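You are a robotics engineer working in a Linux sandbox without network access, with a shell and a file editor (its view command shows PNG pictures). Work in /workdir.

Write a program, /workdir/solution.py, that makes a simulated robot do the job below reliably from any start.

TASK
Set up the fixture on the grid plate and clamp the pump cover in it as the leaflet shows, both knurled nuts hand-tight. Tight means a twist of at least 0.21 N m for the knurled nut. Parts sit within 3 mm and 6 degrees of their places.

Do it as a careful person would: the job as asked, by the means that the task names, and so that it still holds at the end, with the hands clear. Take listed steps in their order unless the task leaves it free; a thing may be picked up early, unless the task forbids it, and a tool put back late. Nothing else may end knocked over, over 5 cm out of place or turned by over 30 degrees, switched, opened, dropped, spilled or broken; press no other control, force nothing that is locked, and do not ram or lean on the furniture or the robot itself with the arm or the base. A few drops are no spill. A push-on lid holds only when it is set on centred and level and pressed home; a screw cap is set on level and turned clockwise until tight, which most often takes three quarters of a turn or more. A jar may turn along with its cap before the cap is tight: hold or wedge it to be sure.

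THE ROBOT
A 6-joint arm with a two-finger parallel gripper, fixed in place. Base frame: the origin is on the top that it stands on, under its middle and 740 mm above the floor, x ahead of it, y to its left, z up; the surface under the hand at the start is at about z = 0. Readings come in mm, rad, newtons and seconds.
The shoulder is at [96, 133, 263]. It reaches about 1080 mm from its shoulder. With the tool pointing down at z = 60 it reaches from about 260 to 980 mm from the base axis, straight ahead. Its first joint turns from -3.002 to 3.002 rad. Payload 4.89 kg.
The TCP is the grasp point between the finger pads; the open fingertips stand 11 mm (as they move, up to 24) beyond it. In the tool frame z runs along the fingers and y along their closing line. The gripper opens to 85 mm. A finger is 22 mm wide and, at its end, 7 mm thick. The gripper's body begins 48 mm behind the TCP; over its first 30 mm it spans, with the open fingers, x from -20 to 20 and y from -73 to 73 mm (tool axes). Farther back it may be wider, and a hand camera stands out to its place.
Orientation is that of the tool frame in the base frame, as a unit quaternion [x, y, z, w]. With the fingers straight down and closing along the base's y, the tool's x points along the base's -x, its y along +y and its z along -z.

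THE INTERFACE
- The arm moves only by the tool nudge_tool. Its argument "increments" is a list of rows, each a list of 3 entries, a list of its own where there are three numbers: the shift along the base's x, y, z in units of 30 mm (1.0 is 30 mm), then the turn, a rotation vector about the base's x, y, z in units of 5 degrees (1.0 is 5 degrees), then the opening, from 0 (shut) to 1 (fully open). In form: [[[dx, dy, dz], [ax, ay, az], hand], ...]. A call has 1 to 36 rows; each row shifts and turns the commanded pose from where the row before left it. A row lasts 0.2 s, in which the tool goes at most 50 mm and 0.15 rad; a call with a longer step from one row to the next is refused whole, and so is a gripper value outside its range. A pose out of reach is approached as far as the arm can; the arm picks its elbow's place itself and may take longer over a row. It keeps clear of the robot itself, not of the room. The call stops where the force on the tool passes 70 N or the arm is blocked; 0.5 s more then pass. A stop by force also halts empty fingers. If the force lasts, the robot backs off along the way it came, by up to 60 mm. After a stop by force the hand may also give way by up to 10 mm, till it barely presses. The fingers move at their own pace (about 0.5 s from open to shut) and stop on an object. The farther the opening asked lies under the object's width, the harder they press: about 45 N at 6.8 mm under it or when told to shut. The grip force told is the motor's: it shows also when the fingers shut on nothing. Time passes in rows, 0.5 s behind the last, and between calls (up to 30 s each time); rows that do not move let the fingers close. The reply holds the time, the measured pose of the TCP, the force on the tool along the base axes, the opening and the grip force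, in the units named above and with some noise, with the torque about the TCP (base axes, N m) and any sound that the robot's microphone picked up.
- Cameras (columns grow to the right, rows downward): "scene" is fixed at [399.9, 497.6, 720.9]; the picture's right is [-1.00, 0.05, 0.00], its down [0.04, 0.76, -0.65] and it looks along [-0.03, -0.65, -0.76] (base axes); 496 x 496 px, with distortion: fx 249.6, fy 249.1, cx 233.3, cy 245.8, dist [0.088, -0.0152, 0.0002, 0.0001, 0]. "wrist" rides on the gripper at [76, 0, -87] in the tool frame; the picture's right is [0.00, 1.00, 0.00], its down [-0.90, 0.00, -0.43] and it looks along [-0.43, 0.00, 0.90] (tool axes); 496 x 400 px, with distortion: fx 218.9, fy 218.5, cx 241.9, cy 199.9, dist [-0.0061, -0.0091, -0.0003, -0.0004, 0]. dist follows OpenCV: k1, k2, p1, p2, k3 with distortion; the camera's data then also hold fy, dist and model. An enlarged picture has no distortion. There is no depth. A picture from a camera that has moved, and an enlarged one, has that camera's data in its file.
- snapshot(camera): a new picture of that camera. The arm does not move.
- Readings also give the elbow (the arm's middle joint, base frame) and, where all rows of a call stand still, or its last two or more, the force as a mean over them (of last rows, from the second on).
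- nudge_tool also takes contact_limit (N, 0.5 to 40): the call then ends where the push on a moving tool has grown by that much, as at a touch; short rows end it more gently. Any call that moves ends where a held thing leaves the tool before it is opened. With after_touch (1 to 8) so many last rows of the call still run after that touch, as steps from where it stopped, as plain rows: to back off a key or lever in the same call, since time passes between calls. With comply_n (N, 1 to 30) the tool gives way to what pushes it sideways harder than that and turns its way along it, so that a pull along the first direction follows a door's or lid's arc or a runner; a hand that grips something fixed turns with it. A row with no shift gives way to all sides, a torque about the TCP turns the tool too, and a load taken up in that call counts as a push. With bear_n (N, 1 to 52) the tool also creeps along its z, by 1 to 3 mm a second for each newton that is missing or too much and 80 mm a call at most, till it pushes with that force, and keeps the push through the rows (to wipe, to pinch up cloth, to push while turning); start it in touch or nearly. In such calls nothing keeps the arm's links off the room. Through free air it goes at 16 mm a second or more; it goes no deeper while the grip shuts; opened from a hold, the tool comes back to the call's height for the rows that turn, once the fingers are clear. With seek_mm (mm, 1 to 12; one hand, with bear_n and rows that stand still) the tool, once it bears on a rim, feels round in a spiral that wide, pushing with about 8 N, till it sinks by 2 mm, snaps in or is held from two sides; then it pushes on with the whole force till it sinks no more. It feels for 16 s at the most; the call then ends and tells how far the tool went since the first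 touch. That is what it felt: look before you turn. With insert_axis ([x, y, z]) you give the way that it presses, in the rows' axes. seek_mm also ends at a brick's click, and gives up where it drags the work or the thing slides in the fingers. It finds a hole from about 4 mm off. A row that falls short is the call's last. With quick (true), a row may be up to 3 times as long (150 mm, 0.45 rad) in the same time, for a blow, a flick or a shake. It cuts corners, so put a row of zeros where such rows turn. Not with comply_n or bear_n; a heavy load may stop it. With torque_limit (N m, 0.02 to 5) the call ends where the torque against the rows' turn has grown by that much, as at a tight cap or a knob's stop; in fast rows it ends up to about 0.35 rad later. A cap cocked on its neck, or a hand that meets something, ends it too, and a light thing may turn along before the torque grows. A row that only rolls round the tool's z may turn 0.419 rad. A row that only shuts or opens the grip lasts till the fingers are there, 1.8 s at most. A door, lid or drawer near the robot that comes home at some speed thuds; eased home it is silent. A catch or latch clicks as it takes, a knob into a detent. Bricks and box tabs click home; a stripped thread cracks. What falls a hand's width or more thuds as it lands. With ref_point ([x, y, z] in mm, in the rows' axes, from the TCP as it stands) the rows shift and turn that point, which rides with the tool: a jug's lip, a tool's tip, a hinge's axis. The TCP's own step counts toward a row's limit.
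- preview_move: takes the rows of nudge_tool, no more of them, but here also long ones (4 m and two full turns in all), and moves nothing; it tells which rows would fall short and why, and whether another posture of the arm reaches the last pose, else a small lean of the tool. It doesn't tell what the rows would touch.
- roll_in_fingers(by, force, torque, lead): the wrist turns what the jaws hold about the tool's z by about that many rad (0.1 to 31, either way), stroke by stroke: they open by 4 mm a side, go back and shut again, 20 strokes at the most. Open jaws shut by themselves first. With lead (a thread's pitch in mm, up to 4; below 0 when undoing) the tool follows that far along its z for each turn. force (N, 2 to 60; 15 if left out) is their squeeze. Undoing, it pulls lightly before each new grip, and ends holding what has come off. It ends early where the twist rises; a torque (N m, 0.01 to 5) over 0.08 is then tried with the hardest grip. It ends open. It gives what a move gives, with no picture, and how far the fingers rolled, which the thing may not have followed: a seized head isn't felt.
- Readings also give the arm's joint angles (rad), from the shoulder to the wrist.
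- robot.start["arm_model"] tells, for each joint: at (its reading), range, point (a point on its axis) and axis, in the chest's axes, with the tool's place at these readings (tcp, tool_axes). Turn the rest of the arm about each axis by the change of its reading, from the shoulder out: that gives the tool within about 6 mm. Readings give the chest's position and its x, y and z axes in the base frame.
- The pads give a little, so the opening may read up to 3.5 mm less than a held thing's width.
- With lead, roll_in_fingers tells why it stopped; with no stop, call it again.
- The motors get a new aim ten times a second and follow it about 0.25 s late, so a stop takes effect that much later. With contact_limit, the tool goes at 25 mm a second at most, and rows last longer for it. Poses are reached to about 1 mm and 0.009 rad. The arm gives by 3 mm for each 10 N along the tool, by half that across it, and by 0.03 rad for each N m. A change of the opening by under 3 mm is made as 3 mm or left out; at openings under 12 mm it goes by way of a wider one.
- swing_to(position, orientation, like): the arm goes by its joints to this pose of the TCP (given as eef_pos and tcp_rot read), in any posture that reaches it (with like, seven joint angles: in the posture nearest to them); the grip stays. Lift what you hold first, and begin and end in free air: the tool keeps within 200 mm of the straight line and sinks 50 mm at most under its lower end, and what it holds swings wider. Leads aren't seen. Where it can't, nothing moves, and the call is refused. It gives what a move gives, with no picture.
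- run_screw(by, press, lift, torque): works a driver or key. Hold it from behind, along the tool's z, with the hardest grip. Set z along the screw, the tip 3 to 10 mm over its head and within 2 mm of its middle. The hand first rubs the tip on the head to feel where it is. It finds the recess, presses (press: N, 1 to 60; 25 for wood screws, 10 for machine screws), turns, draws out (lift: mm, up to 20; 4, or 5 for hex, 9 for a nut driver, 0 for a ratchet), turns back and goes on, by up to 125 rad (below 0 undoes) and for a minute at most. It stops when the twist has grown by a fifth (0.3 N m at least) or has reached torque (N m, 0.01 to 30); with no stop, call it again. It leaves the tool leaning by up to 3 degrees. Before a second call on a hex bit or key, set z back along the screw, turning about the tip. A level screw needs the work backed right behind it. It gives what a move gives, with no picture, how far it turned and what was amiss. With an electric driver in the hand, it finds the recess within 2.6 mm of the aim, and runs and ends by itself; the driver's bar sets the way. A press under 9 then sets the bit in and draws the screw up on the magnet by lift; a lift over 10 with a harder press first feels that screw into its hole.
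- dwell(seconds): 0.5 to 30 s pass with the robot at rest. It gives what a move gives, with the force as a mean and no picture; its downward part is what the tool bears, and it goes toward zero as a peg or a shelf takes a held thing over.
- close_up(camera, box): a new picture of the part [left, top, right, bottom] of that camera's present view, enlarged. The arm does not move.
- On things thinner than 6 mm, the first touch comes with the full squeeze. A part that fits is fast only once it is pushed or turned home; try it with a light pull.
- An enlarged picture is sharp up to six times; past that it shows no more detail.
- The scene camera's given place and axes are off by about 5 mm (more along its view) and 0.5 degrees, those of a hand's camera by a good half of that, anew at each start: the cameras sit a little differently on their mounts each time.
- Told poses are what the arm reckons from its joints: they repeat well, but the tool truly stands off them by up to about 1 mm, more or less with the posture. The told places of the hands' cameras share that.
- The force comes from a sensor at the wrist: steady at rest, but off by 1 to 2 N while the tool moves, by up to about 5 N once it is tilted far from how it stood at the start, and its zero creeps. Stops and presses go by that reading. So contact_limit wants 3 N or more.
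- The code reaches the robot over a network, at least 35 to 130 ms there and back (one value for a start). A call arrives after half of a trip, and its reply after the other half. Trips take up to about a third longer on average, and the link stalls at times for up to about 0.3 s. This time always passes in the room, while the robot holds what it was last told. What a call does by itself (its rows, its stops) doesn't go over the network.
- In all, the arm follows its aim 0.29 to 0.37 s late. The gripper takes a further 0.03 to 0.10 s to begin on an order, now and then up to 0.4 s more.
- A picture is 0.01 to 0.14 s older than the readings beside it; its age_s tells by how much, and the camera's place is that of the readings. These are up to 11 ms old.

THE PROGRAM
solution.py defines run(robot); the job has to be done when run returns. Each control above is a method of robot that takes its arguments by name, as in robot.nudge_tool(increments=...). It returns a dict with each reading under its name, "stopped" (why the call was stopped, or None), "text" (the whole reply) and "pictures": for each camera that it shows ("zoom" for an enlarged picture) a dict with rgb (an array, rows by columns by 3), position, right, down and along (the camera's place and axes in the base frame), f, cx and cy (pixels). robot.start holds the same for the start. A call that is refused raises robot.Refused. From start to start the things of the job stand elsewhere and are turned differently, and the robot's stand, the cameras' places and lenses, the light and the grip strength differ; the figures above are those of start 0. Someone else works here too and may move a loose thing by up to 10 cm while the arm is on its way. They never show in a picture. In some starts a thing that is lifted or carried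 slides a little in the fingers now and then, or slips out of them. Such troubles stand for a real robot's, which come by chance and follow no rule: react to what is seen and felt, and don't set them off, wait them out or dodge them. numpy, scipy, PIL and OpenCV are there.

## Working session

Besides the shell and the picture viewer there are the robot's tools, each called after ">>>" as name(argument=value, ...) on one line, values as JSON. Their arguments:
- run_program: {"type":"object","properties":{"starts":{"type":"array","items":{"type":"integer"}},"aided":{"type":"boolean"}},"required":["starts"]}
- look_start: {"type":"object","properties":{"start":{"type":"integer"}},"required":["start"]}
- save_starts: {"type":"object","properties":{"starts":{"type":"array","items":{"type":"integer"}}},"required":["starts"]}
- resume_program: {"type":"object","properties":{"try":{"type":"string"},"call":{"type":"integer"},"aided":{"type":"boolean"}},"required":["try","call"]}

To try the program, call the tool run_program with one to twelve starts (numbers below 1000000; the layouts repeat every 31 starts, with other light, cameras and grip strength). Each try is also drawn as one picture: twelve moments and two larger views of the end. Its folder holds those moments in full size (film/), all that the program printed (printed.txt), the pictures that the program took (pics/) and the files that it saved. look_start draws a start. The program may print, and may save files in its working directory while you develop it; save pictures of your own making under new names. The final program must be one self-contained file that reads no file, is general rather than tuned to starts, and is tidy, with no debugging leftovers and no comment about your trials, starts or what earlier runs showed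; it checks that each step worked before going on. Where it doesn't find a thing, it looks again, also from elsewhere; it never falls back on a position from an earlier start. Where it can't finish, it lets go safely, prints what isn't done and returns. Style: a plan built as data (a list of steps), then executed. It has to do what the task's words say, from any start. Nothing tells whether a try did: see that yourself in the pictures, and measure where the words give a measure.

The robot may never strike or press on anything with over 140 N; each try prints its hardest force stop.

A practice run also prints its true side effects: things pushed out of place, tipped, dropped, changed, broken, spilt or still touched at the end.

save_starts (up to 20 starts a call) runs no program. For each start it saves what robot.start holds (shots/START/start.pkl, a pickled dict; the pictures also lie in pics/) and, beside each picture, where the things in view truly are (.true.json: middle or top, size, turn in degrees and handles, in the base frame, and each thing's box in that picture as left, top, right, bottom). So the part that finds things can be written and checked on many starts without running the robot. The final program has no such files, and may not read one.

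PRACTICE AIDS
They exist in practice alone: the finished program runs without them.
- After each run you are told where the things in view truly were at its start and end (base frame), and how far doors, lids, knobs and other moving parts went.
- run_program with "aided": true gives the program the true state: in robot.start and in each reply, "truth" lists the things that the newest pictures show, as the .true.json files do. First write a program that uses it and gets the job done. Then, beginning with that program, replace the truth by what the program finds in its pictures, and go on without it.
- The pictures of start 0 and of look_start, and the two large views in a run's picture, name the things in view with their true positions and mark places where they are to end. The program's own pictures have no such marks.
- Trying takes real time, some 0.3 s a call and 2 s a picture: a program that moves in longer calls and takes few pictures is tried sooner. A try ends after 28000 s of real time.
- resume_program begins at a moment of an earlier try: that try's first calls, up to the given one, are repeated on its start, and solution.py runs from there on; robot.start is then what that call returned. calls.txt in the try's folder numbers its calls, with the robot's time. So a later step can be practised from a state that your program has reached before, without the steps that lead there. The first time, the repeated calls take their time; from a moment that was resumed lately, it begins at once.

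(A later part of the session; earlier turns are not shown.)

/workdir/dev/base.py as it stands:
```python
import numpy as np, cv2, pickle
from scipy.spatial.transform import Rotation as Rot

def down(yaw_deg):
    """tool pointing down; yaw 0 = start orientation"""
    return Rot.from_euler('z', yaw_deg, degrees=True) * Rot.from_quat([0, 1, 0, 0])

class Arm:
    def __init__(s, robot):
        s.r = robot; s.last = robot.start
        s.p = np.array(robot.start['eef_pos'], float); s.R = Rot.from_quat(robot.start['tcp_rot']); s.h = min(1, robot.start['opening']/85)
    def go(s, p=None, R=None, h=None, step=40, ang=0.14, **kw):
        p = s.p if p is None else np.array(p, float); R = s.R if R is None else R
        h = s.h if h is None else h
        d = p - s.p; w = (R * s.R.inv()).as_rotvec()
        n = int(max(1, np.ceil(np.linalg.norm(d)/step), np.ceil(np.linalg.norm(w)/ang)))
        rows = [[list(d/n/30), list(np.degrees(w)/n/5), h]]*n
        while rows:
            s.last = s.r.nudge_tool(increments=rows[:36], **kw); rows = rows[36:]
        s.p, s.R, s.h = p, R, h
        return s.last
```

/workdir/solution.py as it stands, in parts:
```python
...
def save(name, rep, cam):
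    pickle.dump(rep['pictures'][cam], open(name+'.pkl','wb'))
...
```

```bash
cd /workdir; cat > dev/tile.py <<'E'
import cv2,sys,numpy as np
# tile.py out ncols scale files...
out,nc,sc=sys.argv[1],int(sys.argv[2]),float(sys.argv[3]); ims=[cv2.imread(f) for f in sys.argv[4:]]
h=max(a.shape[0] for a in ims); w=max(a.shape[1] for a in ims)
nr=-(-len(ims)//nc); im=np.zeros((nr*h,nc*w,3),np.uint8)
for i,a in enumerate(ims): im[i//nc*h:i//nc*h+a.shape[0],i%nc*w:i%nc*w+a.shape[1]]=a
cv2.imwrite(out,cv2.resize(im,None,fx=sc,fy=sc,interpolation=cv2.INTER_CUBIC if sc>1 else cv2.INTER_AREA))
E
python3 dev/tile.py dev/m.png 4 1 runs/004_start0/pics/*zoom.png
```

```text
(no output)
```

View /workdir/dev/m.png

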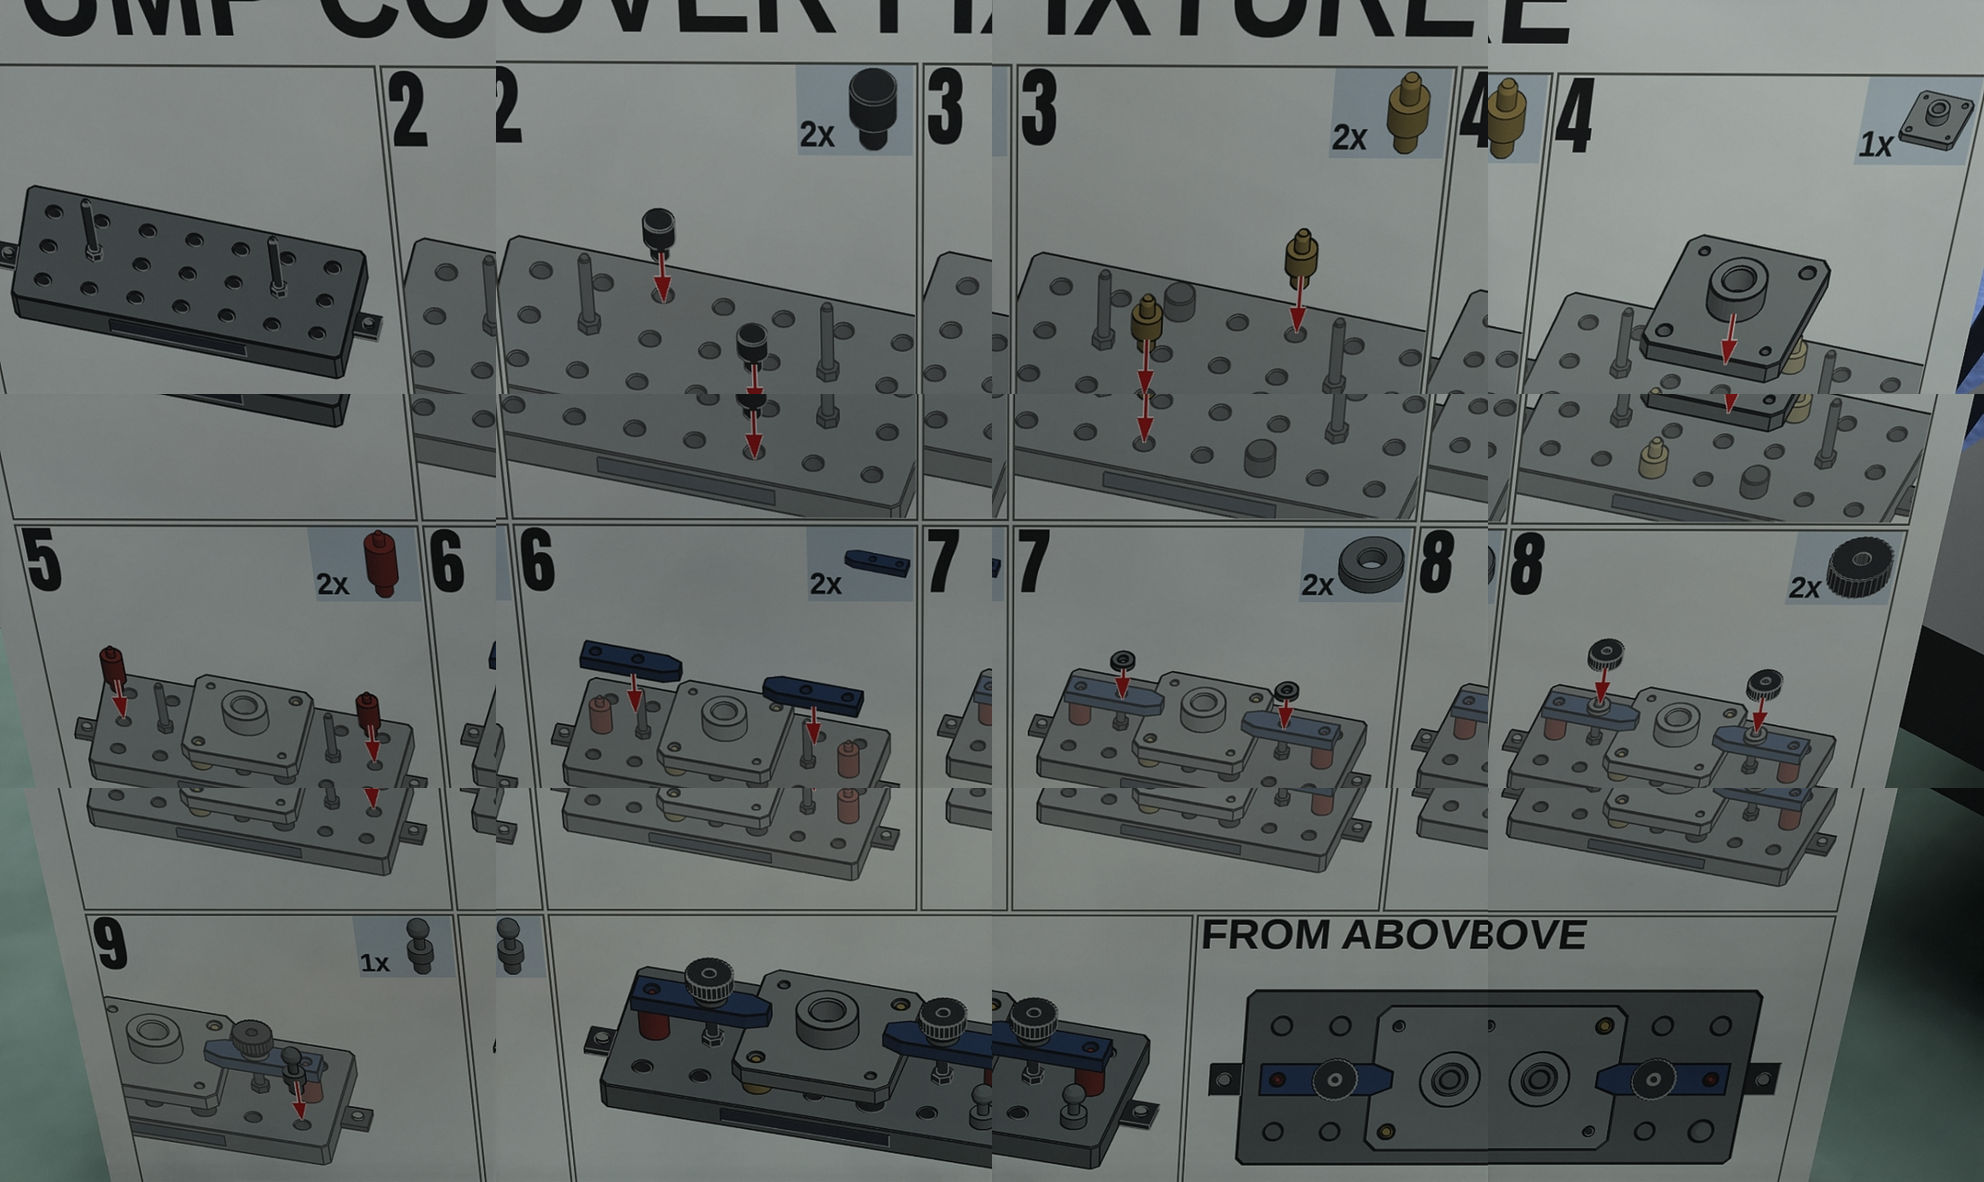

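```bash
cd /workdir; cat >> dev/base.py <<'E'

CAM = np.array([76,0,-87.])
def project(pic, P):
    d = np.asarray(P,float) - pic['position']
    z = d@pic['along']
    return np.stack([pic['cx']+pic['f']*(d@pic['right'])/z, pic['cy']+pic['f']*(d@pic['down'])/z],-1)
def camnow(a):
    R = Rot.from_quat(a.last['tcp_rot']); p=np.array(a.last['eef_pos'])
    return dict(position=p+R.apply(CAM), right=R.apply([0,1,0]), down=R.apply([-.9027,0,-.4305]), along=R.apply([-.4305,0,.9027]), f=218.9,cx=241.9,cy=199.9)
def zoom(a, P, half):
    c = camnow(a); u,v = project(c,P); z=(np.asarray(P)-c['position'])@c['along']; r=max(41.4,half*c['f']/z)
    box=[max(0,u-r),max(0,v-r*.8),min(496,u+r),min(400,v+r*.8)]
    return a.r.close_up(camera='wrist', box=[float(b) for b in box])
E
cat dev/base.py > solution.py; cat >> solution.py <<'E'
def run(robot):
    a = Arm(robot)
    T = robot.start['truth']; print(T)
    r = a.go([600,-70,230], down(0)); robot.snapshot(camera='wrist')
    zoom(a,[570,-70,20],190)
    # side views
    def side(P, yaw, dist=170, elev=25, half=32):
        P=np.array(P,float); n=np.array([np.cos(np.radians(yaw)),np.sin(np.radians(yaw)),0])  # from the thing to the camera
        R=down(yaw+180); R=Rot.from_rotvec(np.radians(35)*np.cross([0,0,-1],-n))*R
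        cam=P+dist*(n*np.cos(np.radians(elev))+np.array([0,0,np.sin(np.radians(elev))]))
        p=cam-R.apply(CAM); print(p)
        a.go([a.p[0],a.p[1],max(a.p[2],200)]); a.go([p[0],p[1],max(p[2],200)],R); r=a.go(p); print(r['eef_pos'],r['stopped'])
        zoom(a,P,half)
    for t in T:
        if t['name'] in ('x',): continue
    for P,h in (([605,-327,14],25),([781,5,20],25),([648,26,26],30),([693,152,25],30),([735,-56,17],55),([758,-134,9],25),([609,223,6],55),([441,151,6],55),([323,68,17],85)):
        side(P, 180 if P[0]>400 else 150, dist=230,elev=42,half=h)
E
```

```text
(no output)
```

>>> run_program(starts=[0], aided=true)

```text
start 0: the program ran to its end; ended at 39 s after 39 calls; force stops 0; side effects: none; picture: runs/005_start0/film.png
truly, at the start (base frame, mm): rest pad middle [605.0, -327.0, 14.0], turned 53.0 degrees; rest pad middle [527.0, -219.0, 14.0], turned 16.0 degrees; locating pin middle [468.0, -199.0, 20.0], turned 53.0 degrees; locating pin middle [781.0, 5.0, 20.0], turned 83.0 degrees; heel post middle [635.0, -241.0, 26.0], turned -96.0 degrees; heel post middle [648.0, 26.0, 26.0], turned 81.0 degrees; datum ball middle [693.0, 152.0, 25.0], turned 22.0 degrees; pump cover middle [323.0, 68.0, 17.0], turned -100.0 degrees; clamp strap middle [609.0, 223.0, 6.0], turned -21.0 degrees; thick washer middle [753.0, -74.0, 17.0], turned 135.0 degrees; clamp strap middle [441.0, 151.0, 6.0], turned 111.0 degrees; thick washer middle [718.0, -39.0, 17.0], turned 135.0 degrees; knurled nut middle [758.0, -134.0, 9.0], turned 139.0 degrees; knurled nut middle [500.0, -143.0, 9.0], turned 46.0 degrees
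truly, at the end (base frame, mm): rest pad middle [605.0, -327.0, 14.0], turned 53.0 degrees; rest pad middle [527.0, -219.0, 14.0], turned 16.0 degrees; locating pin middle [468.0, -199.0, 20.0], turned 53.0 degrees; locating pin middle [781.0, 5.0, 20.0], turned 83.0 degrees; heel post middle [635.0, -241.0, 26.0], turned -96.0 degrees; heel post middle [648.0, 26.0, 26.0], turned 81.0 degrees; datum ball middle [693.0, 152.0, 25.0], turned 22.0 degrees; pump cover middle [323.0, 68.0, 17.0], turned -100.0 degrees; clamp strap middle [609.0, 223.0, 6.0], turned -21.0 degrees; thick washer middle [753.0, -74.0, 17.0], turned 135.0 degrees; clamp strap middle [441.0, 151.0, 6.0], turned 111.0 degrees; thick washer middle [718.0, -39.0, 17.0], turned 135.0 degrees; knurled nut middle [758.0, -134.0, 9.0], turned 139.0 degrees; knurled nut middle [500.0, -143.0, 9.0], turned 46.0 degrees; leaflet middle [386.0, -303.0, 133.0], turned 137.0 degrees
.0]}, {'name': 'rest pad', 'centre': [527.0, -219.0, 14.0], 'size': [20.0, 20.0, 28.0], 'yaw': 16.0, 'tilt': 0, 'foot_top_z': [0.0, 28.0]}, {'name': 'locating pin', 'centre': [468.0, -199.0, 20.0], 'size': [20.0, 20.0, 40.0], 'yaw': 53.0, 'tilt': 0, 'foot_top_z': [0.0, 40.0]}, {'name': 'locating pin', 'centre': [781.0, 5.0, 20.0], 'size': [20.0, 20.0, 40.0], 'yaw': 83.0, 'tilt': 0, 'foot_top_z': [0.0, 40.0]}, {'name': 'heel post', 'centre': [635.0, -241.0, 26.0], 'size': [20.0, 20.0, 51.0], 'yaw': -96.0, 'tilt': 0, 'foot_top_z': [0.0, 51.0]}, {'name': 'heel post', 'centre': [648.0, 26.0, 26.0], 'size': [20.0, 20.0, 51.0], 'yaw': 81.0, 'tilt': 0, 'foot_top_z': [0.0, 51.0]}, {'name': 'datum ball', 'centre': [693.0, 152.0, 25.0], 'size': [18.0, 18.0, 50.0], 'yaw': 22.0, 'tilt': 0, 'foot_top_z': [0.0, 50.0]}, {'name': 'pump cover',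 'centre': [323.0, 68.0, 17.0], 'size': [110.0, 110.0, 34.0], 'yaw': -100.0, 'tilt': 0, 'foot_top_z': [0.0, 34.0]}, {'name': 'clamp strap', 'centre': [609.0, 223.0, 6.0], 'size': [92.0, 24.0, 12.0], 'yaw': -21.0, 'tilt': 0, 'foot_top_z': [0.0, 12.0]}, {'name': 'thick washer', 'centre': [753.0, -74.0, 17.0], 'size': [22.0, 21.0, 6.0], 'yaw': 135.0, 'tilt': 0, 'foot_top_z': [14.0, 20.0]}, {'name': 'clamp strap', 'centre': [441.0, 151.0, 6.0], 'size': [92.0, 24.0, 12.0], 'yaw': 111.0, 'tilt': 0, 'foot_top_z': [0.0, 12.0]}, {'name': 'thick washer', 'centre': [718.0, -39.0, 17.0], 'size': [22.0, 21.0, 6.0], 'yaw': 135.0, 'tilt': 0, 'foot_top_z': [14.0, 20.0]}, {'name': 'knurled nut', 'centre': [758.0, -134.0, 9.0], 'size': [32.0, 30.0, 18.0], 'yaw': 139.0, 'tilt': 0, 'foot_top_z': [0.0, 18.0]}, {'name': 'knurled nut', 'centre': [500.0, -143.0, 9.0], 'size': [32.0, 30.0, 18.0], 'yaw': 46.0, 'tilt': 0, 'foot_top_z': [0.0, 18.0]}]
[ 546.23339547 -327.          140.22562077]
[550.2, -329.3, 148.0] stopped in row 2: the arm was blocked (forearm on something outside); the commanded pose is now the measured one
[722.23339547   5.         146.22562077]
[726.4, 3.0, 153.7] None
[589.23339547  26.         152.22562077]
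[593.4, 23.2, 159.9] None
[634.23339547 152.         151.22562077]
[638.1, 149.9, 158.7] None
[676.23339547 -56.         143.22562077]
[680.4, -58.3, 150.8] None
[ 699.23339547 -134.          135.22562077]
[703.2, -137.1, 142.6] None
[550.23339547 223.         132.22562077]
[554.7, 220.5, 140.1] None
[382.23339547 151.         132.22562077]
[385.7, 148.7, 196.1] None
[272.10662758  97.38330227 143.22562077]
[276.1, 94.7, 247.5] None
```

```bash
cd /workdir; ls runs/005_start0/pics/*.png; python3 dev/tile.py dev/m.png 4 1 $(ls runs/005_start0/pics/*.png | tail -n +3)
```

```text
runs/005_start0/pics/000_scene.png
runs/005_start0/pics/000_wrist.png
runs/005_start0/pics/002_wrist.png
runs/005_start0/pics/003_zoom.png
runs/005_start0/pics/008_zoom.png
runs/005_start0/pics/012_zoom.png
runs/005_start0/pics/017_zoom.png
runs/005_start0/pics/022_zoom.png
runs/005_start0/pics/027_zoom.png
runs/005_start0/pics/031_zoom.png
runs/005_start0/pics/036_zoom.png
runs/005_start0/pics/040_zoom.png
runs/005_start0/pics/045_zoom.png
```

View /workdir/dev/m.png

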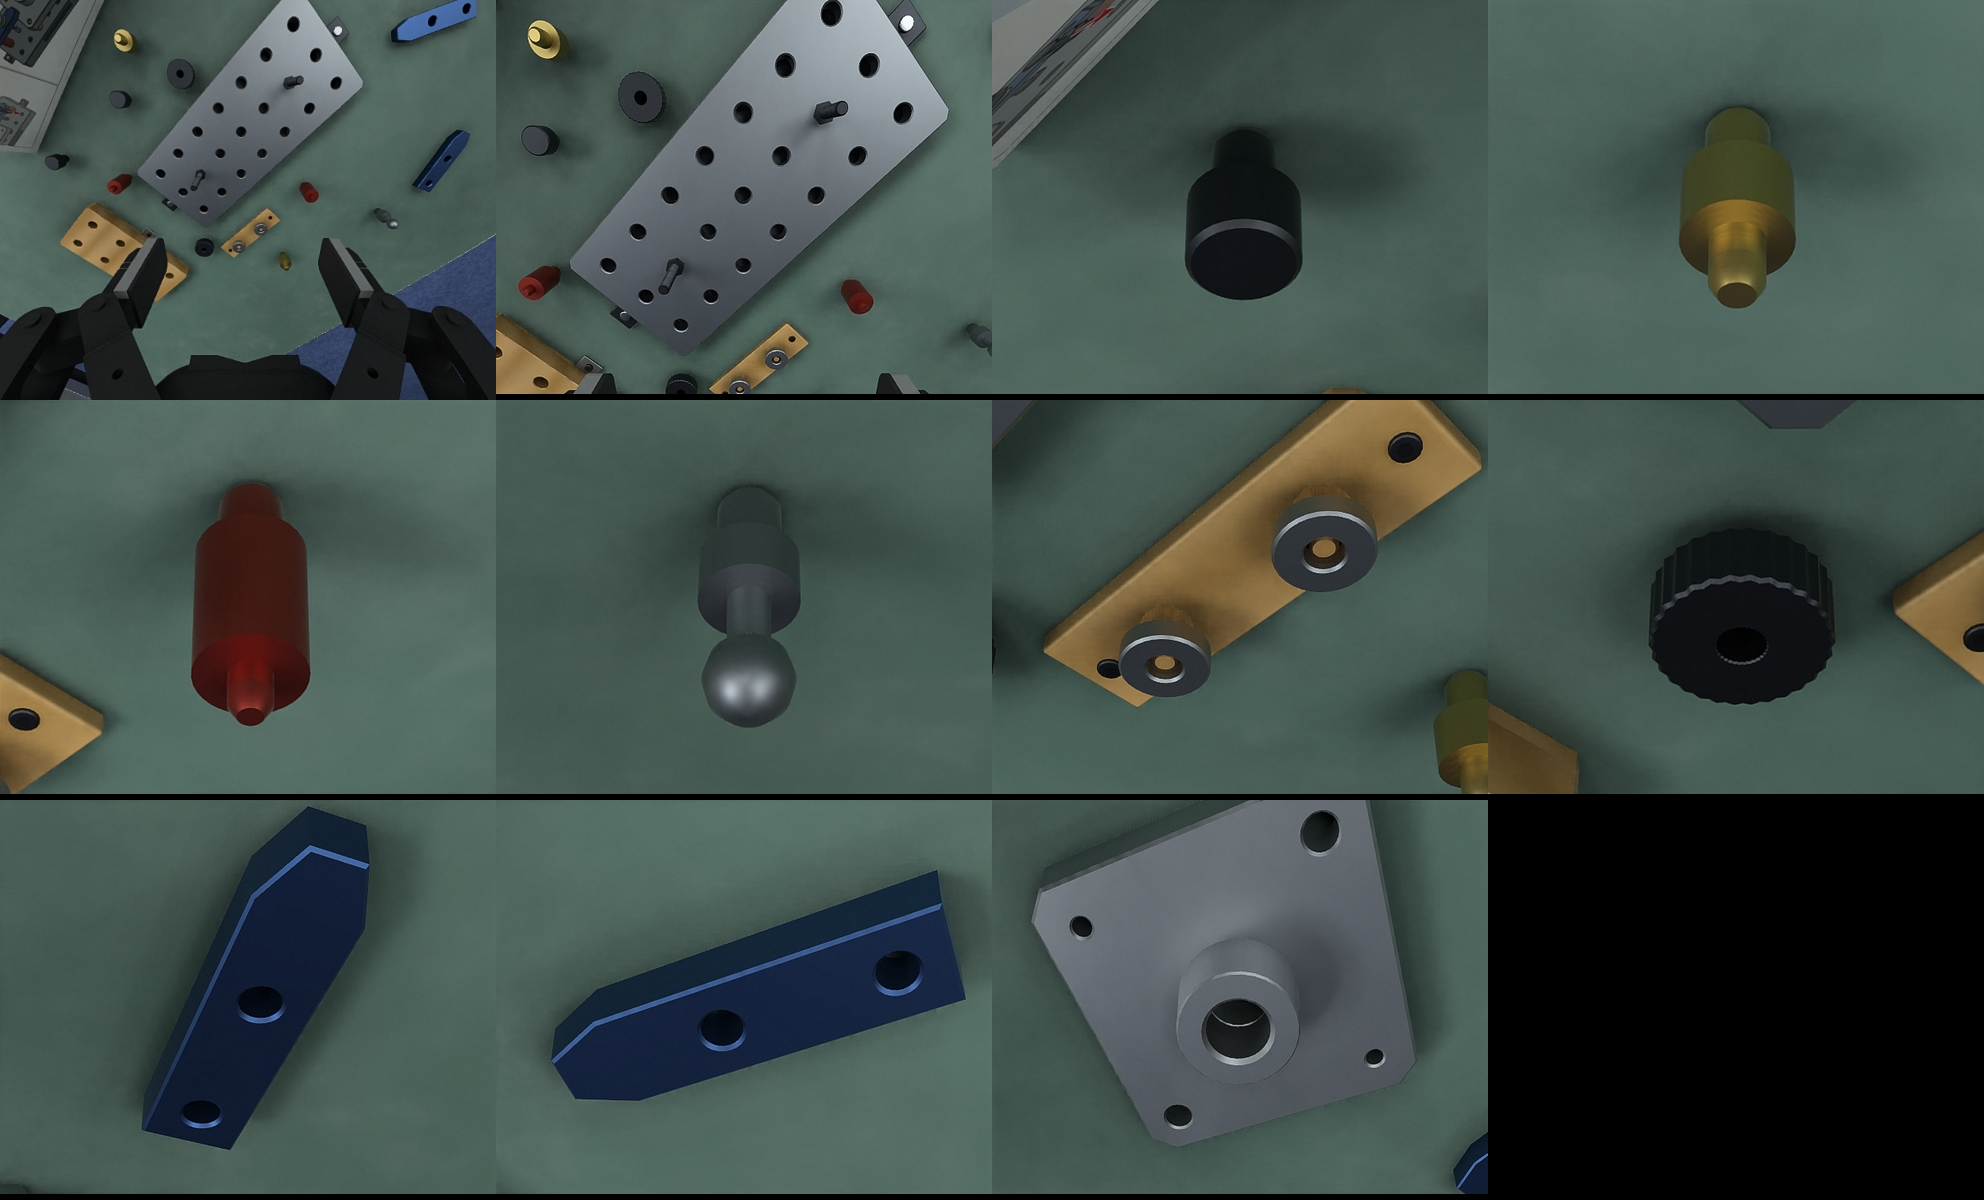

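View /workdir/runs/005_start0/film.png

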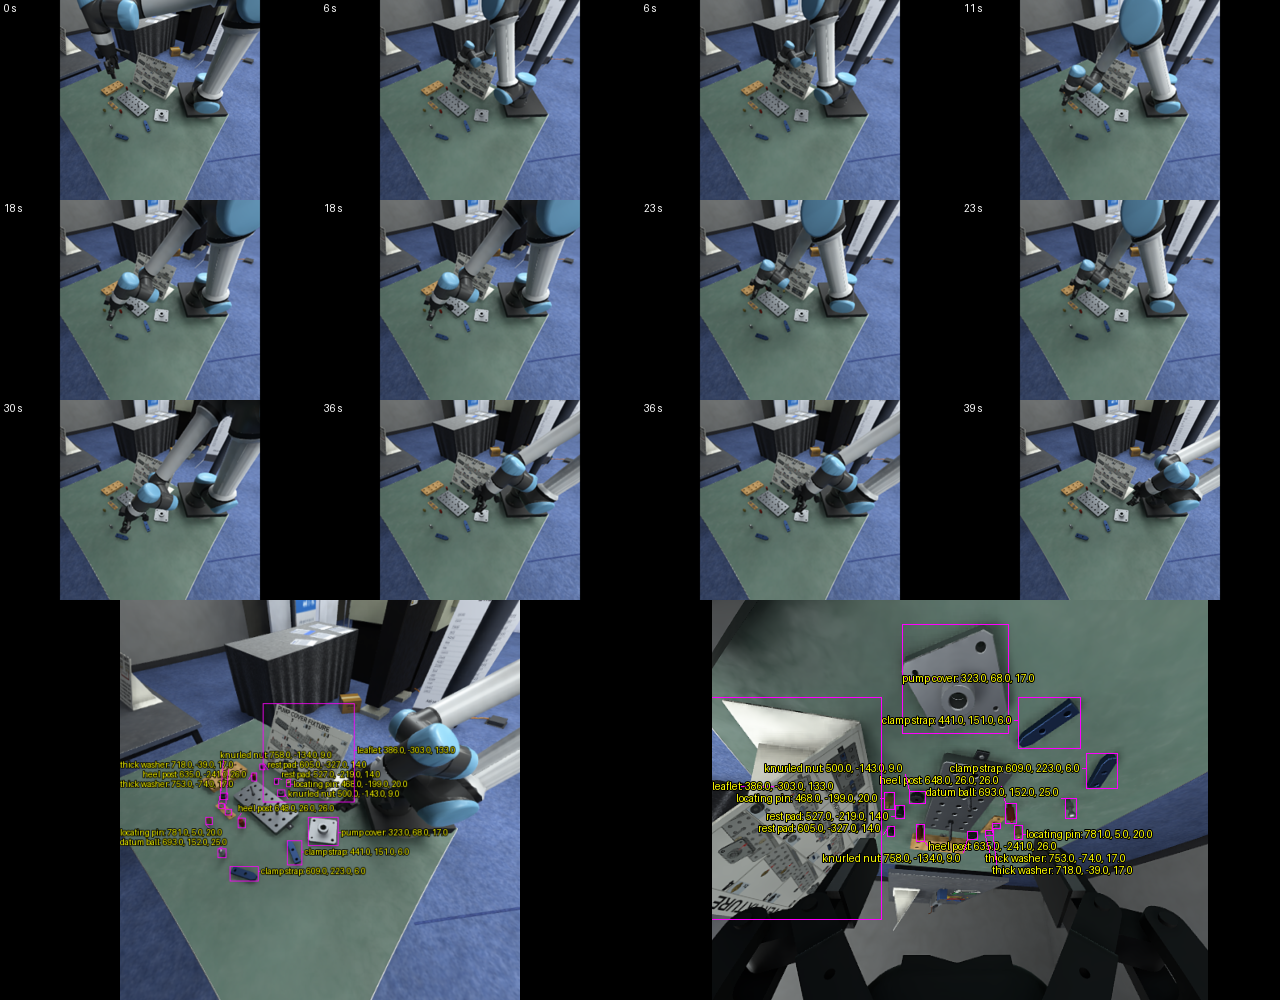

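```bash
cd /workdir; cat > dev/util.py <<'E'
import json,cv2,numpy as np,glob
def load(f):
    f=f.replace('.png','').replace('.json','')
    d=json.load(open(f+'.json'))
    for k in ('position','right','down','along','dist'):
        if k in d: d[k]=np.array(d[k],float)
    d['rgb']=cv2.imread(f+'.png')[:,:,::-1].copy()
    return d
def back(pic,uv,z):
    uv=np.atleast_2d(uv).astype(float)
    r=pic['along']+np.outer((uv[:,0]-pic['cx'])/pic['f'],pic['right'])+np.outer((uv[:,1]-pic['cy'])/pic['f'],pic['down'])
    return pic['position']+r*((z-pic['position'][2])/r[:,2])[:,None]
E
cd dev; python3 -c "
from util import *
p=load('../runs/005_start0/pics/003_zoom.png');print({k:v for k,v in p.items() if k!='rgb'})
for z in (15,20,25):
  P=back(p,[(335,13),(407,112),(112,264),(185,325),(247,195)],z);print(z,P.round(1),np.linalg.norm(P[0]-P[2]),np.linalg.norm(P[0]-P[1]))
"
```

```text
{'position': array([523.1, -70.2, 316. ]), 'right': array([-2.3e-03,  1.0e+00,  5.0e-04]), 'down': array([0.9028, 0.0019, 0.4299]), 'along': array([ 0.4299,  0.0014, -0.9028]), 'f': 366.1, 'cx': 248.5, 'cy': 309.7, 'age_s': 0.033}
15 [[ 450.4  -13.4   15. ]
 [ 507.5   44.7   15. ]
 [ 623.2 -187.1   15. ]
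 [ 682.3 -128.7   15. ]
 [ 565.8  -71.2   15. ]] 245.05939938756487 81.53975017215019
20 [[ 451.6  -14.3   20. ]
 [ 507.8   42.8   20. ]
 [ 621.5 -185.2   20. ]
 [ 679.7 -127.7   20. ]
 [ 565.1  -71.1   20. ]] 240.98864524491424 80.18526927228055
25 [[ 452.8  -15.3   25. ]
 [ 508.1   40.9   25. ]
 [ 619.9 -183.3   25. ]
 [ 677.  -126.8   25. ]
 [ 564.3  -71.1   25. ]] 236.91789110226364 78.83078837241096
```

```bash
cd /workdir; cat dev/base.py > solution.py; cat >> solution.py <<'E'
def run(robot):
    a = Arm(robot)
    C=np.array([565,-71,20.])
    def view(P,yaw,tilt,dist,off,half):
        # tool leaning by tilt about its y; P seen 'off' degrees from the tool axis
        R=down(yaw)*Rot.from_euler('y',tilt,degrees=True)
        ray=R.apply([-np.sin(np.radians(off)),0,np.cos(np.radians(off))])
        p=np.array(P,float)-ray*dist-R.apply(CAM)
        if a.p[2]<200: a.go([a.p[0],a.p[1],200])
        a.go([p[0],p[1],max(200,p[2])],R)
        r=a.go(p); r=robot.dwell(seconds=0.5); print(np.round(p,1),r['eef_pos'],r['stopped'])
        if half: zoom(a,P,half)
    for yaw in (45,-45,-135,135):
        view(C,yaw,0,260,10,160)
    view(C,45,25,260,10,160)
    view(C,45,-20,300,10,160)
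    # label and studs from the front
    F=C+np.array([.707,.707,0])*60
    view(F,-135,-25,300,30,160)
    S=C+np.array([-.707,.707,0])*80+[0,0,30]
    zoom(a,S,50); zoom(a,F-[0,0,10],70)
    view(F,45,0,330,30,0); robot.snapshot(camera='wrist')
    view([374,-304,133],45,0,400,0,0); robot.snapshot(camera='wrist')
    view([374,-304,133],-45,0,400,10,0); robot.snapshot(camera='wrist')
E
```

```text
(no output)
```

>>> run_program(starts=[0], aided=true)

```text
start 0: the program ran to its end; ended at 53 s after 48 calls; force stops 0; side effects: none; picture: runs/006_start0/film.png
truly, at the start (base frame, mm): rest pad middle [605.0, -327.0, 14.0], turned 53.0 degrees; rest pad middle [527.0, -219.0, 14.0], turned 16.0 degrees; locating pin middle [468.0, -199.0, 20.0], turned 53.0 degrees; locating pin middle [781.0, 5.0, 20.0], turned 83.0 degrees; heel post middle [635.0, -241.0, 26.0], turned -96.0 degrees; heel post middle [648.0, 26.0, 26.0], turned 81.0 degrees; datum ball middle [693.0, 152.0, 25.0], turned 22.0 degrees; pump cover middle [323.0, 68.0, 17.0], turned -100.0 degrees; clamp strap middle [609.0, 223.0, 6.0], turned -21.0 degrees; thick washer middle [753.0, -74.0, 17.0], turned 135.0 degrees; clamp strap middle [441.0, 151.0, 6.0], turned 111.0 degrees; thick washer middle [718.0, -39.0, 17.0], turned 135.0 degrees; knurled nut middle [758.0, -134.0, 9.0], turned 139.0 degrees; knurled nut middle [500.0, -143.0, 9.0], turned 46.0 degrees
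truly, at the end (base frame, mm): rest pad middle [605.0, -327.0, 14.0], turned 53.0 degrees; rest pad middle [527.0, -219.0, 14.0], turned 16.0 degrees; locating pin middle [468.0, -199.0, 20.0], turned 53.0 degrees; locating pin middle [781.0, 5.0, 20.0], turned 83.0 degrees; heel post middle [635.0, -241.0, 26.0], turned -96.0 degrees; heel post middle [648.0, 26.0, 26.0], turned 81.0 degrees; datum ball middle [693.0, 152.0, 25.0], turned 22.0 degrees; pump cover middle [323.0, 68.0, 17.0], turned -100.0 degrees; clamp strap middle [609.0, 223.0, 6.0], turned -21.0 degrees; thick washer middle [753.0, -74.0, 17.0], turned 135.0 degrees; clamp strap middle [441.0, 151.0, 6.0], turned 111.0 degrees; thick washer middle [718.0, -39.0, 17.0], turned 135.0 degrees; knurled nut middle [758.0, -134.0, 9.0], turned 139.0 degrees; knurled nut middle [500.0, -143.0, 9.0], turned 46.0 degrees; leaflet middle [374.0, -304.0, 133.0], turned 140.0 degrees
[586.8 -49.2 189.1] [586.8, -49.3, 188.7] None
[586.8 -92.8 189.1] [586.4, -92.7, 189.3] None
[543.2 -92.8 189.1] [543.8, -92.5, 189.3] None
[543.2 -49.2 189.1] [543.1, -62.5, 189.5] None
[635.3  -0.7 160.2] [543.1, -63.6, 160.4] None
[ 530.5 -105.5  224. ] [438.0, -168.5, 224.3] None
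[706.5  70.5 145.3] [614.8, 8.8, 146.5] None
[544.5 -91.5 218.8] [482.6, -125.0, 216.5] None
[ 427.7 -250.3  446. ] [480.3, -127.8, 223.4] None
[ 378.6 -308.6  439.9] [431.2, -186.8, 217.8] None
```

```bash
cd /workdir; d=$(ls -d runs/* | tail -1); ls $d/pics/*.png; python3 dev/tile.py dev/m.png 4 1 $(ls $d/pics/*.png | tail -n +3)
```

```text
runs/006_start0/pics/000_scene.png
runs/006_start0/pics/000_wrist.png
runs/006_start0/pics/004_zoom.png
runs/006_start0/pics/010_zoom.png
runs/006_start0/pics/016_zoom.png
runs/006_start0/pics/022_zoom.png
runs/006_start0/pics/028_zoom.png
runs/006_start0/pics/033_zoom.png
runs/006_start0/pics/038_zoom.png
runs/006_start0/pics/039_zoom.png
runs/006_start0/pics/040_zoom.png
runs/006_start0/pics/046_wrist.png
runs/006_start0/pics/050_wrist.png
runs/006_start0/pics/055_wrist.png
```

View /workdir/dev/m.png

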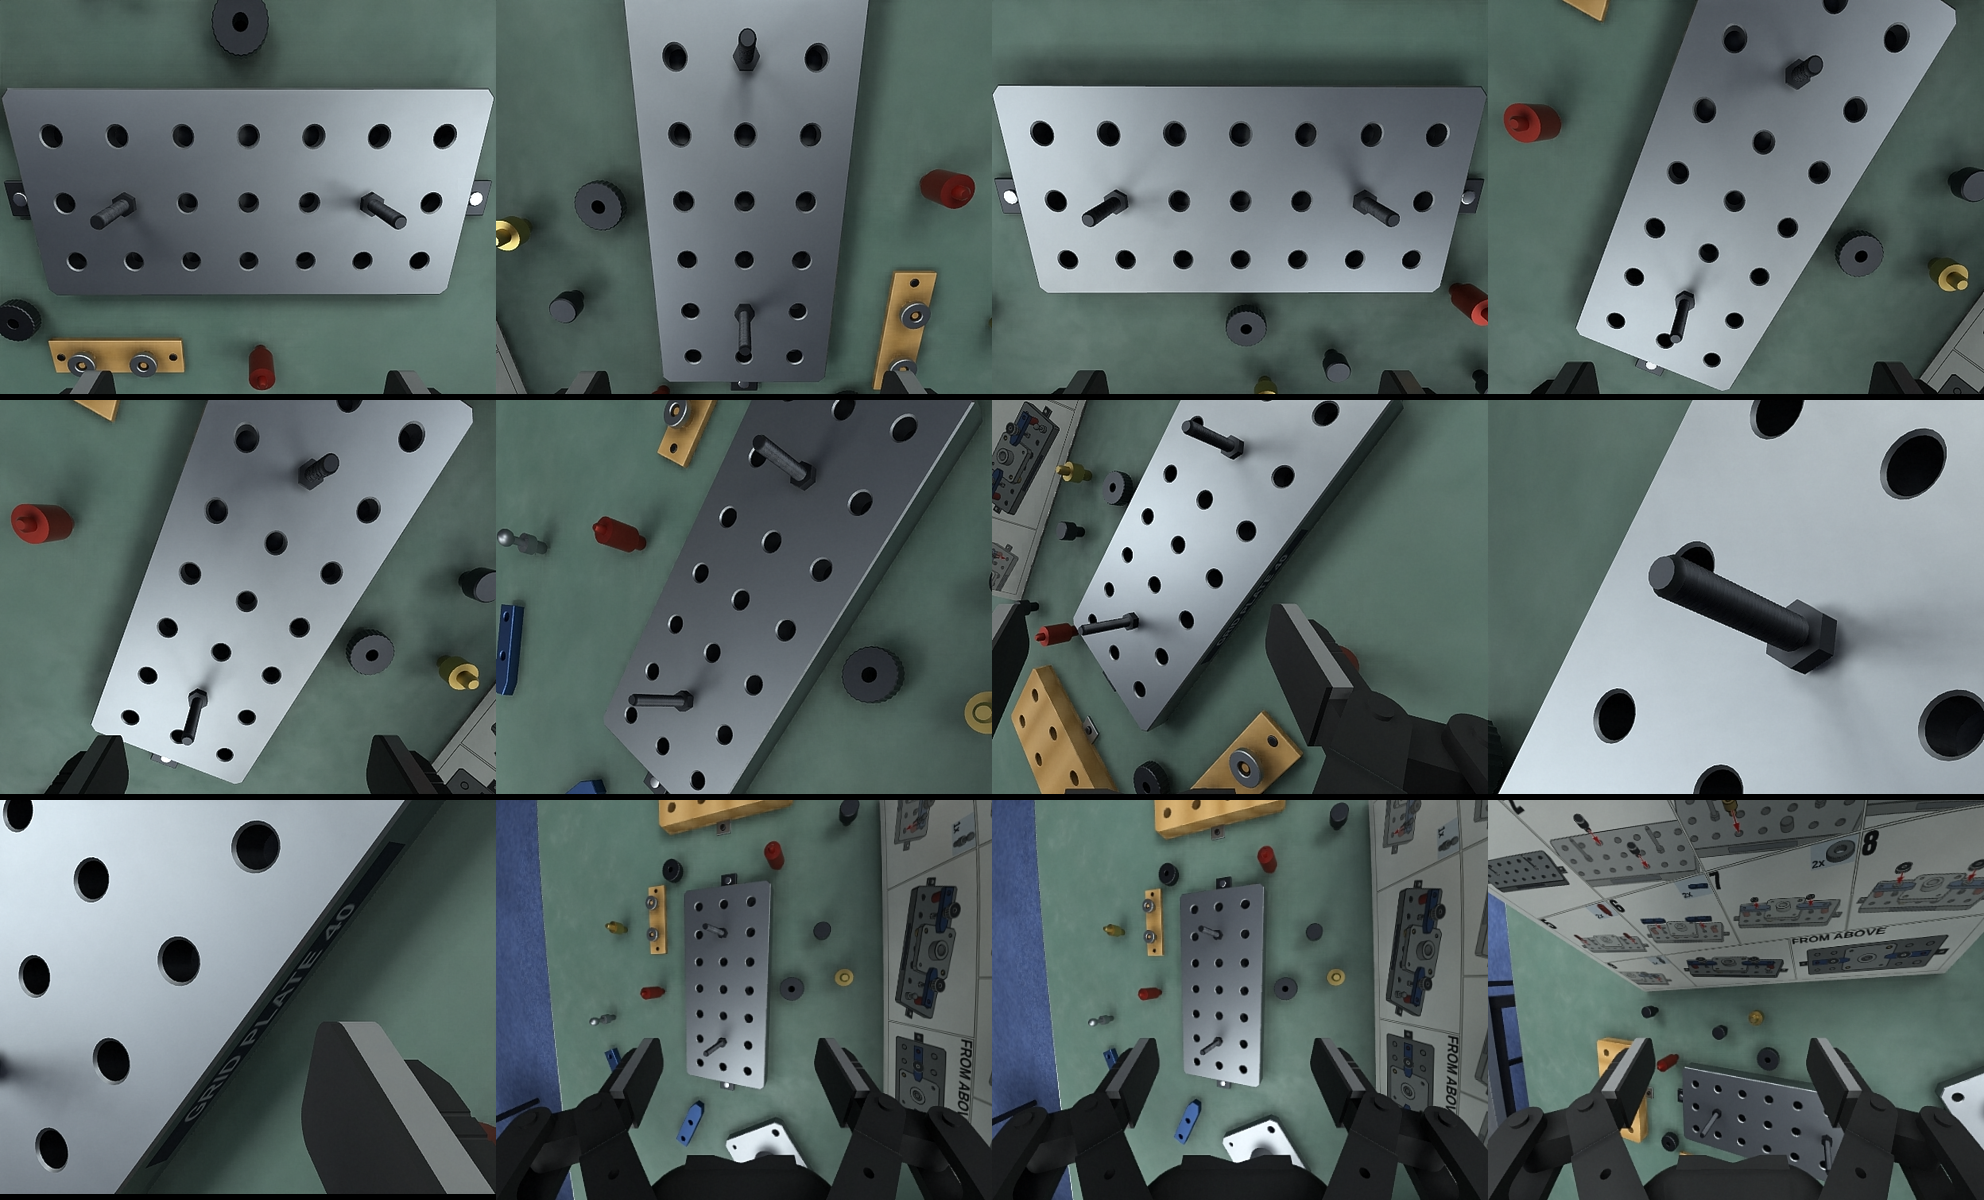

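```bash
cd /workdir/dev; cat > fit0.py <<'E'
from util import *
from scipy.spatial.transform import Rotation as Rot
from scipy.optimize import least_squares
from scipy.ndimage import map_coordinates
class View:
    def __init__(s,pic,mount=np.zeros(6)):
        s.pic=pic; s.img=cv2.GaussianBlur(np.sqrt(pic['rgb'].astype(np.float32)/255),(0,0),0.7); s.set(mount)
    def set(s,m):
        p=s.pic; A=np.array([p['right'],p['down'],p['along']]); s.C=p['position']+m[:3]@A; s.A=Rot.from_rotvec(m[3:]).as_matrix()@A
    def proj(s,P):
        d=(np.asarray(P)-s.C)@s.A.T; return d[...,:2]/d[...,2:]*s.pic['f']+[s.pic['cx'],s.pic['cy']]
    def back(s,uv,z):
        uv=np.atleast_2d(uv).astype(float); r=np.c_[(uv-[s.pic['cx'],s.pic['cy']])/s.pic['f'],np.ones(len(uv))]@s.A
        return s.C+r*((z-s.C[2])/r[:,2])[:,None]
    def samp(s,uv):
        return np.stack([map_coordinates(s.img[...,c],[uv[...,1],uv[...,0]],order=1,mode='nearest') for c in range(3)],-1)
    def edge(s,P,T,sig):
        uv=s.proj(P); t=s.proj(P+0.05*T)-uv; t/=np.linalg.norm(t,axis=1,keepdims=True); n=np.c_[-t[:,1],t[:,0]]
        S=np.linspace(-3*sig,3*sig,25); q=uv[:,None]+S[None,:,None]*n[:,None]
        g=np.linalg.norm(s.samp(q+.5*n[:,None])-s.samp(q-.5*n[:,None]),axis=-1)
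        w=g**2*np.exp(-S**2/2/sig**2)+1e-9
        m=(w*S).sum(1)/w.sum(1); st=(g*np.exp(-S**2/2/sig**2)).max(1)
        h,wd=s.img.shape[:2]; ok=(uv[:,0]>3)&(uv[:,0]<wd-4)&(uv[:,1]>3)&(uv[:,1]<h-4)
        return uv+m[:,None]*n,n,ok*st/(st+0.02)
def circle(c,r,n=32):
    a=np.arange(n)*2*np.pi/n; return np.asarray(c)+r*np.c_[np.cos(a),np.sin(a),0*a], np.c_[-np.sin(a),np.cos(a),0*a]
def cat(L): return np.vstack([a for a,b in L]),np.vstack([b for a,b in L])
def draw(v,P,name,sc=2):
    im=cv2.resize(v.pic['rgb'],None,fx=sc,fy=sc,interpolation=cv2.INTER_CUBIC)[:,:,::-1].copy()
    for u in v.proj(P): cv2.circle(im,tuple(np.round(((u+.5)*sc-.5)*16).astype(int).tolist()),8,(0,255,255),-1,cv2.LINE_AA,4)
    cv2.imwrite(name,im)
E
cat > cal0.py <<'E'
from fit0 import *
fs=['004','010','016','022','028','033','038','039','040']
V=[View(load(f'../runs/006_start0/pics/{f}_zoom')) for f in fs]
G=np.array([(i*40,j*40,0) for i in range(-3,4) for j in (-1,0,1) if not(j==0 and abs(i)==2)],float)
def model(x):
    P,T=cat([circle(g,x[10]) for g in G]+[circle(g-[0,0,x[12]],x[11]) for g in G])
    R=Rot.from_euler('z',x[9]); return R.apply(P)+x[6:9],R.apply(T)
x=np.array([0,0,0,0,0,0,565,-71,20,np.radians(135),7,6,1.,0,0,1])
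def setv(v,x):
    v.set(x[:6]); 
    if 'cx0' not in v.pic: v.pic['cx0'],v.pic['cy0'],v.pic['f0']=v.pic['cx'],v.pic['cy'],v.pic['f']
    v.pic['cx']=v.pic['cx0']+x[13]; v.pic['cy']=v.pic['cy0']+x[14]; v.pic['f']=v.pic['f0']*x[15]
for it,sig in enumerate([5,5,4,4,3,3,2,2,1.5,1.5,1,1,1,1,1,1,1,1,1,1,1,1]):
    free=list(range(10)) if it<8 else list(range(15))
    P,T=model(x); obs=[]
    for v in V: setv(v,x); obs.append(v.edge(P,T,sig))
    def res(y):
        z=x.copy(); z[free]=y; P,_=model(z); out=[]
        for v,(q,n,w) in zip(V,obs): setv(v,z); out.append(((v.proj(P)-q)*n).sum(1)*w)
        return np.concatenate(out)
    r=least_squares(res,x[free],loss='soft_l1',f_scale=.5,x_scale='jac'); x[free]=r.x
    if it%3==0: print(x.round(3),np.sqrt((r.fun**2).mean()))
np.save('cal0.npy',x)
# per view offsets
for v in V:
    setv(v,x); y=x.copy()
    for sig in (2,2,1,1,1,1,1):
        P,T=model(y); q,n,w=v.edge(P,T,sig)
        def res(d):
            z=x.copy(); z[6:10]+=d; return ((v.proj(model(z)[0])-q)*n).sum(1)*w
        r=least_squares(res,y[6:10]-x[6:10],loss='soft_l1',f_scale=.5); y[6:10]=x[6:10]+r.x
    print(r.x[:3].round(2),np.degrees(r.x[3]).round(2),np.sqrt((r.fun**2).mean()).round(2))
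draw(V[7],model(x)[0],'a.png');draw(V[0],model(x)[0],'b.png')
E
python3 cal0.py; python3 tile.py m.png 2 1 a.png b.png
```

```text
[-2.09300e+00 -2.09400e+00  6.02000e-01  4.00000e-03 -1.00000e-02
  7.00000e-03  5.64602e+02 -7.10420e+01  2.06770e+01  2.36700e+00
  7.00000e+00  6.00000e+00  1.00000e+00  0.00000e+00  0.00000e+00
  1.00000e+00] 1.0159700498599922
[-2.62300e+00 -1.86700e+00  8.04000e-01  3.00000e-03 -1.20000e-02
  7.00000e-03  5.64562e+02 -7.10430e+01  2.08140e+01  2.36700e+00
  7.00000e+00  6.00000e+00  1.00000e+00  0.00000e+00  0.00000e+00
  1.00000e+00] 0.8610390799322452
[-2.4500e+00 -1.8440e+00  8.0300e-01  3.0000e-03 -1.1000e-02  7.0000e-03
  5.6456e+02 -7.1041e+01  2.0868e+01  2.3670e+00  7.0000e+00  6.0000e+00
  1.0000e+00  0.0000e+00  0.0000e+00  1.0000e+00] 0.6737519906314818
[-2.45800e+00 -2.04100e+00  7.91000e-01  2.00000e-03 -9.00000e-03
  6.00000e-03  5.64461e+02 -7.10570e+01  2.05460e+01  2.36600e+00
  6.45500e+00  6.30900e+00  2.93000e-01 -6.16000e-01 -8.01000e-01
  1.00000e+00] 0.3573698075568597
[-2.59000e+00 -2.14200e+00  7.72000e-01  2.00000e-03 -9.00000e-03
  6.00000e-03  5.64445e+02 -7.10560e+01  2.04040e+01  2.36600e+00
  6.33300e+00  6.31500e+00  3.10000e-02 -9.63000e-01 -1.09300e+00
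  1.00000e+00] 0.26355583652864895
[-2.5840e+00 -2.1800e+00  7.8500e-01  1.0000e-03 -9.0000e-03  5.0000e-03
  5.6445e+02 -7.1056e+01  2.0404e+01  2.3660e+00  6.3140e+00  6.3120e+00
  2.0000e-03 -9.9100e-01 -1.2380e+00  1.0000e+00] 0.26133756279159354
[-2.57900e+00 -2.19400e+00  7.90000e-01  1.00000e-03 -8.00000e-03
  5.00000e-03  5.64451e+02 -7.10560e+01  2.04070e+01  2.36500e+00
  6.31100e+00  6.31000e+00  0.00000e+00 -9.88000e-01 -1.28000e+00
  1.00000e+00] 0.26093685881006207
[-2.57800e+00 -2.19900e+00  7.92000e-01  1.00000e-03 -8.00000e-03
  5.00000e-03  5.64452e+02 -7.10560e+01  2.04080e+01  2.36500e+00
  6.31000e+00  6.31000e+00 -0.00000e+00 -9.87000e-01 -1.29200e+00
  1.00000e+00] 0.26084725304592027
[-0.21 -0.   -0.06] 0.01 0.22
[ 0.02 -0.21  0.05] 0.05 0.21
[ 0.08  0.04 -0.1 ] 0.01 0.23
[ 0.16 -0.3   0.07] -0.02 0.25
[-0.1   0.21 -0.04] -0.03 0.24
[ 0.    0.26 -0.08] 0.04 0.26
[ 0.16 -0.08 -0.11] -0.01 0.27
[0.25 0.24 0.48] 0.0 0.23
[ 0.01 -0.1  -0.28] -0.15 0.19
```

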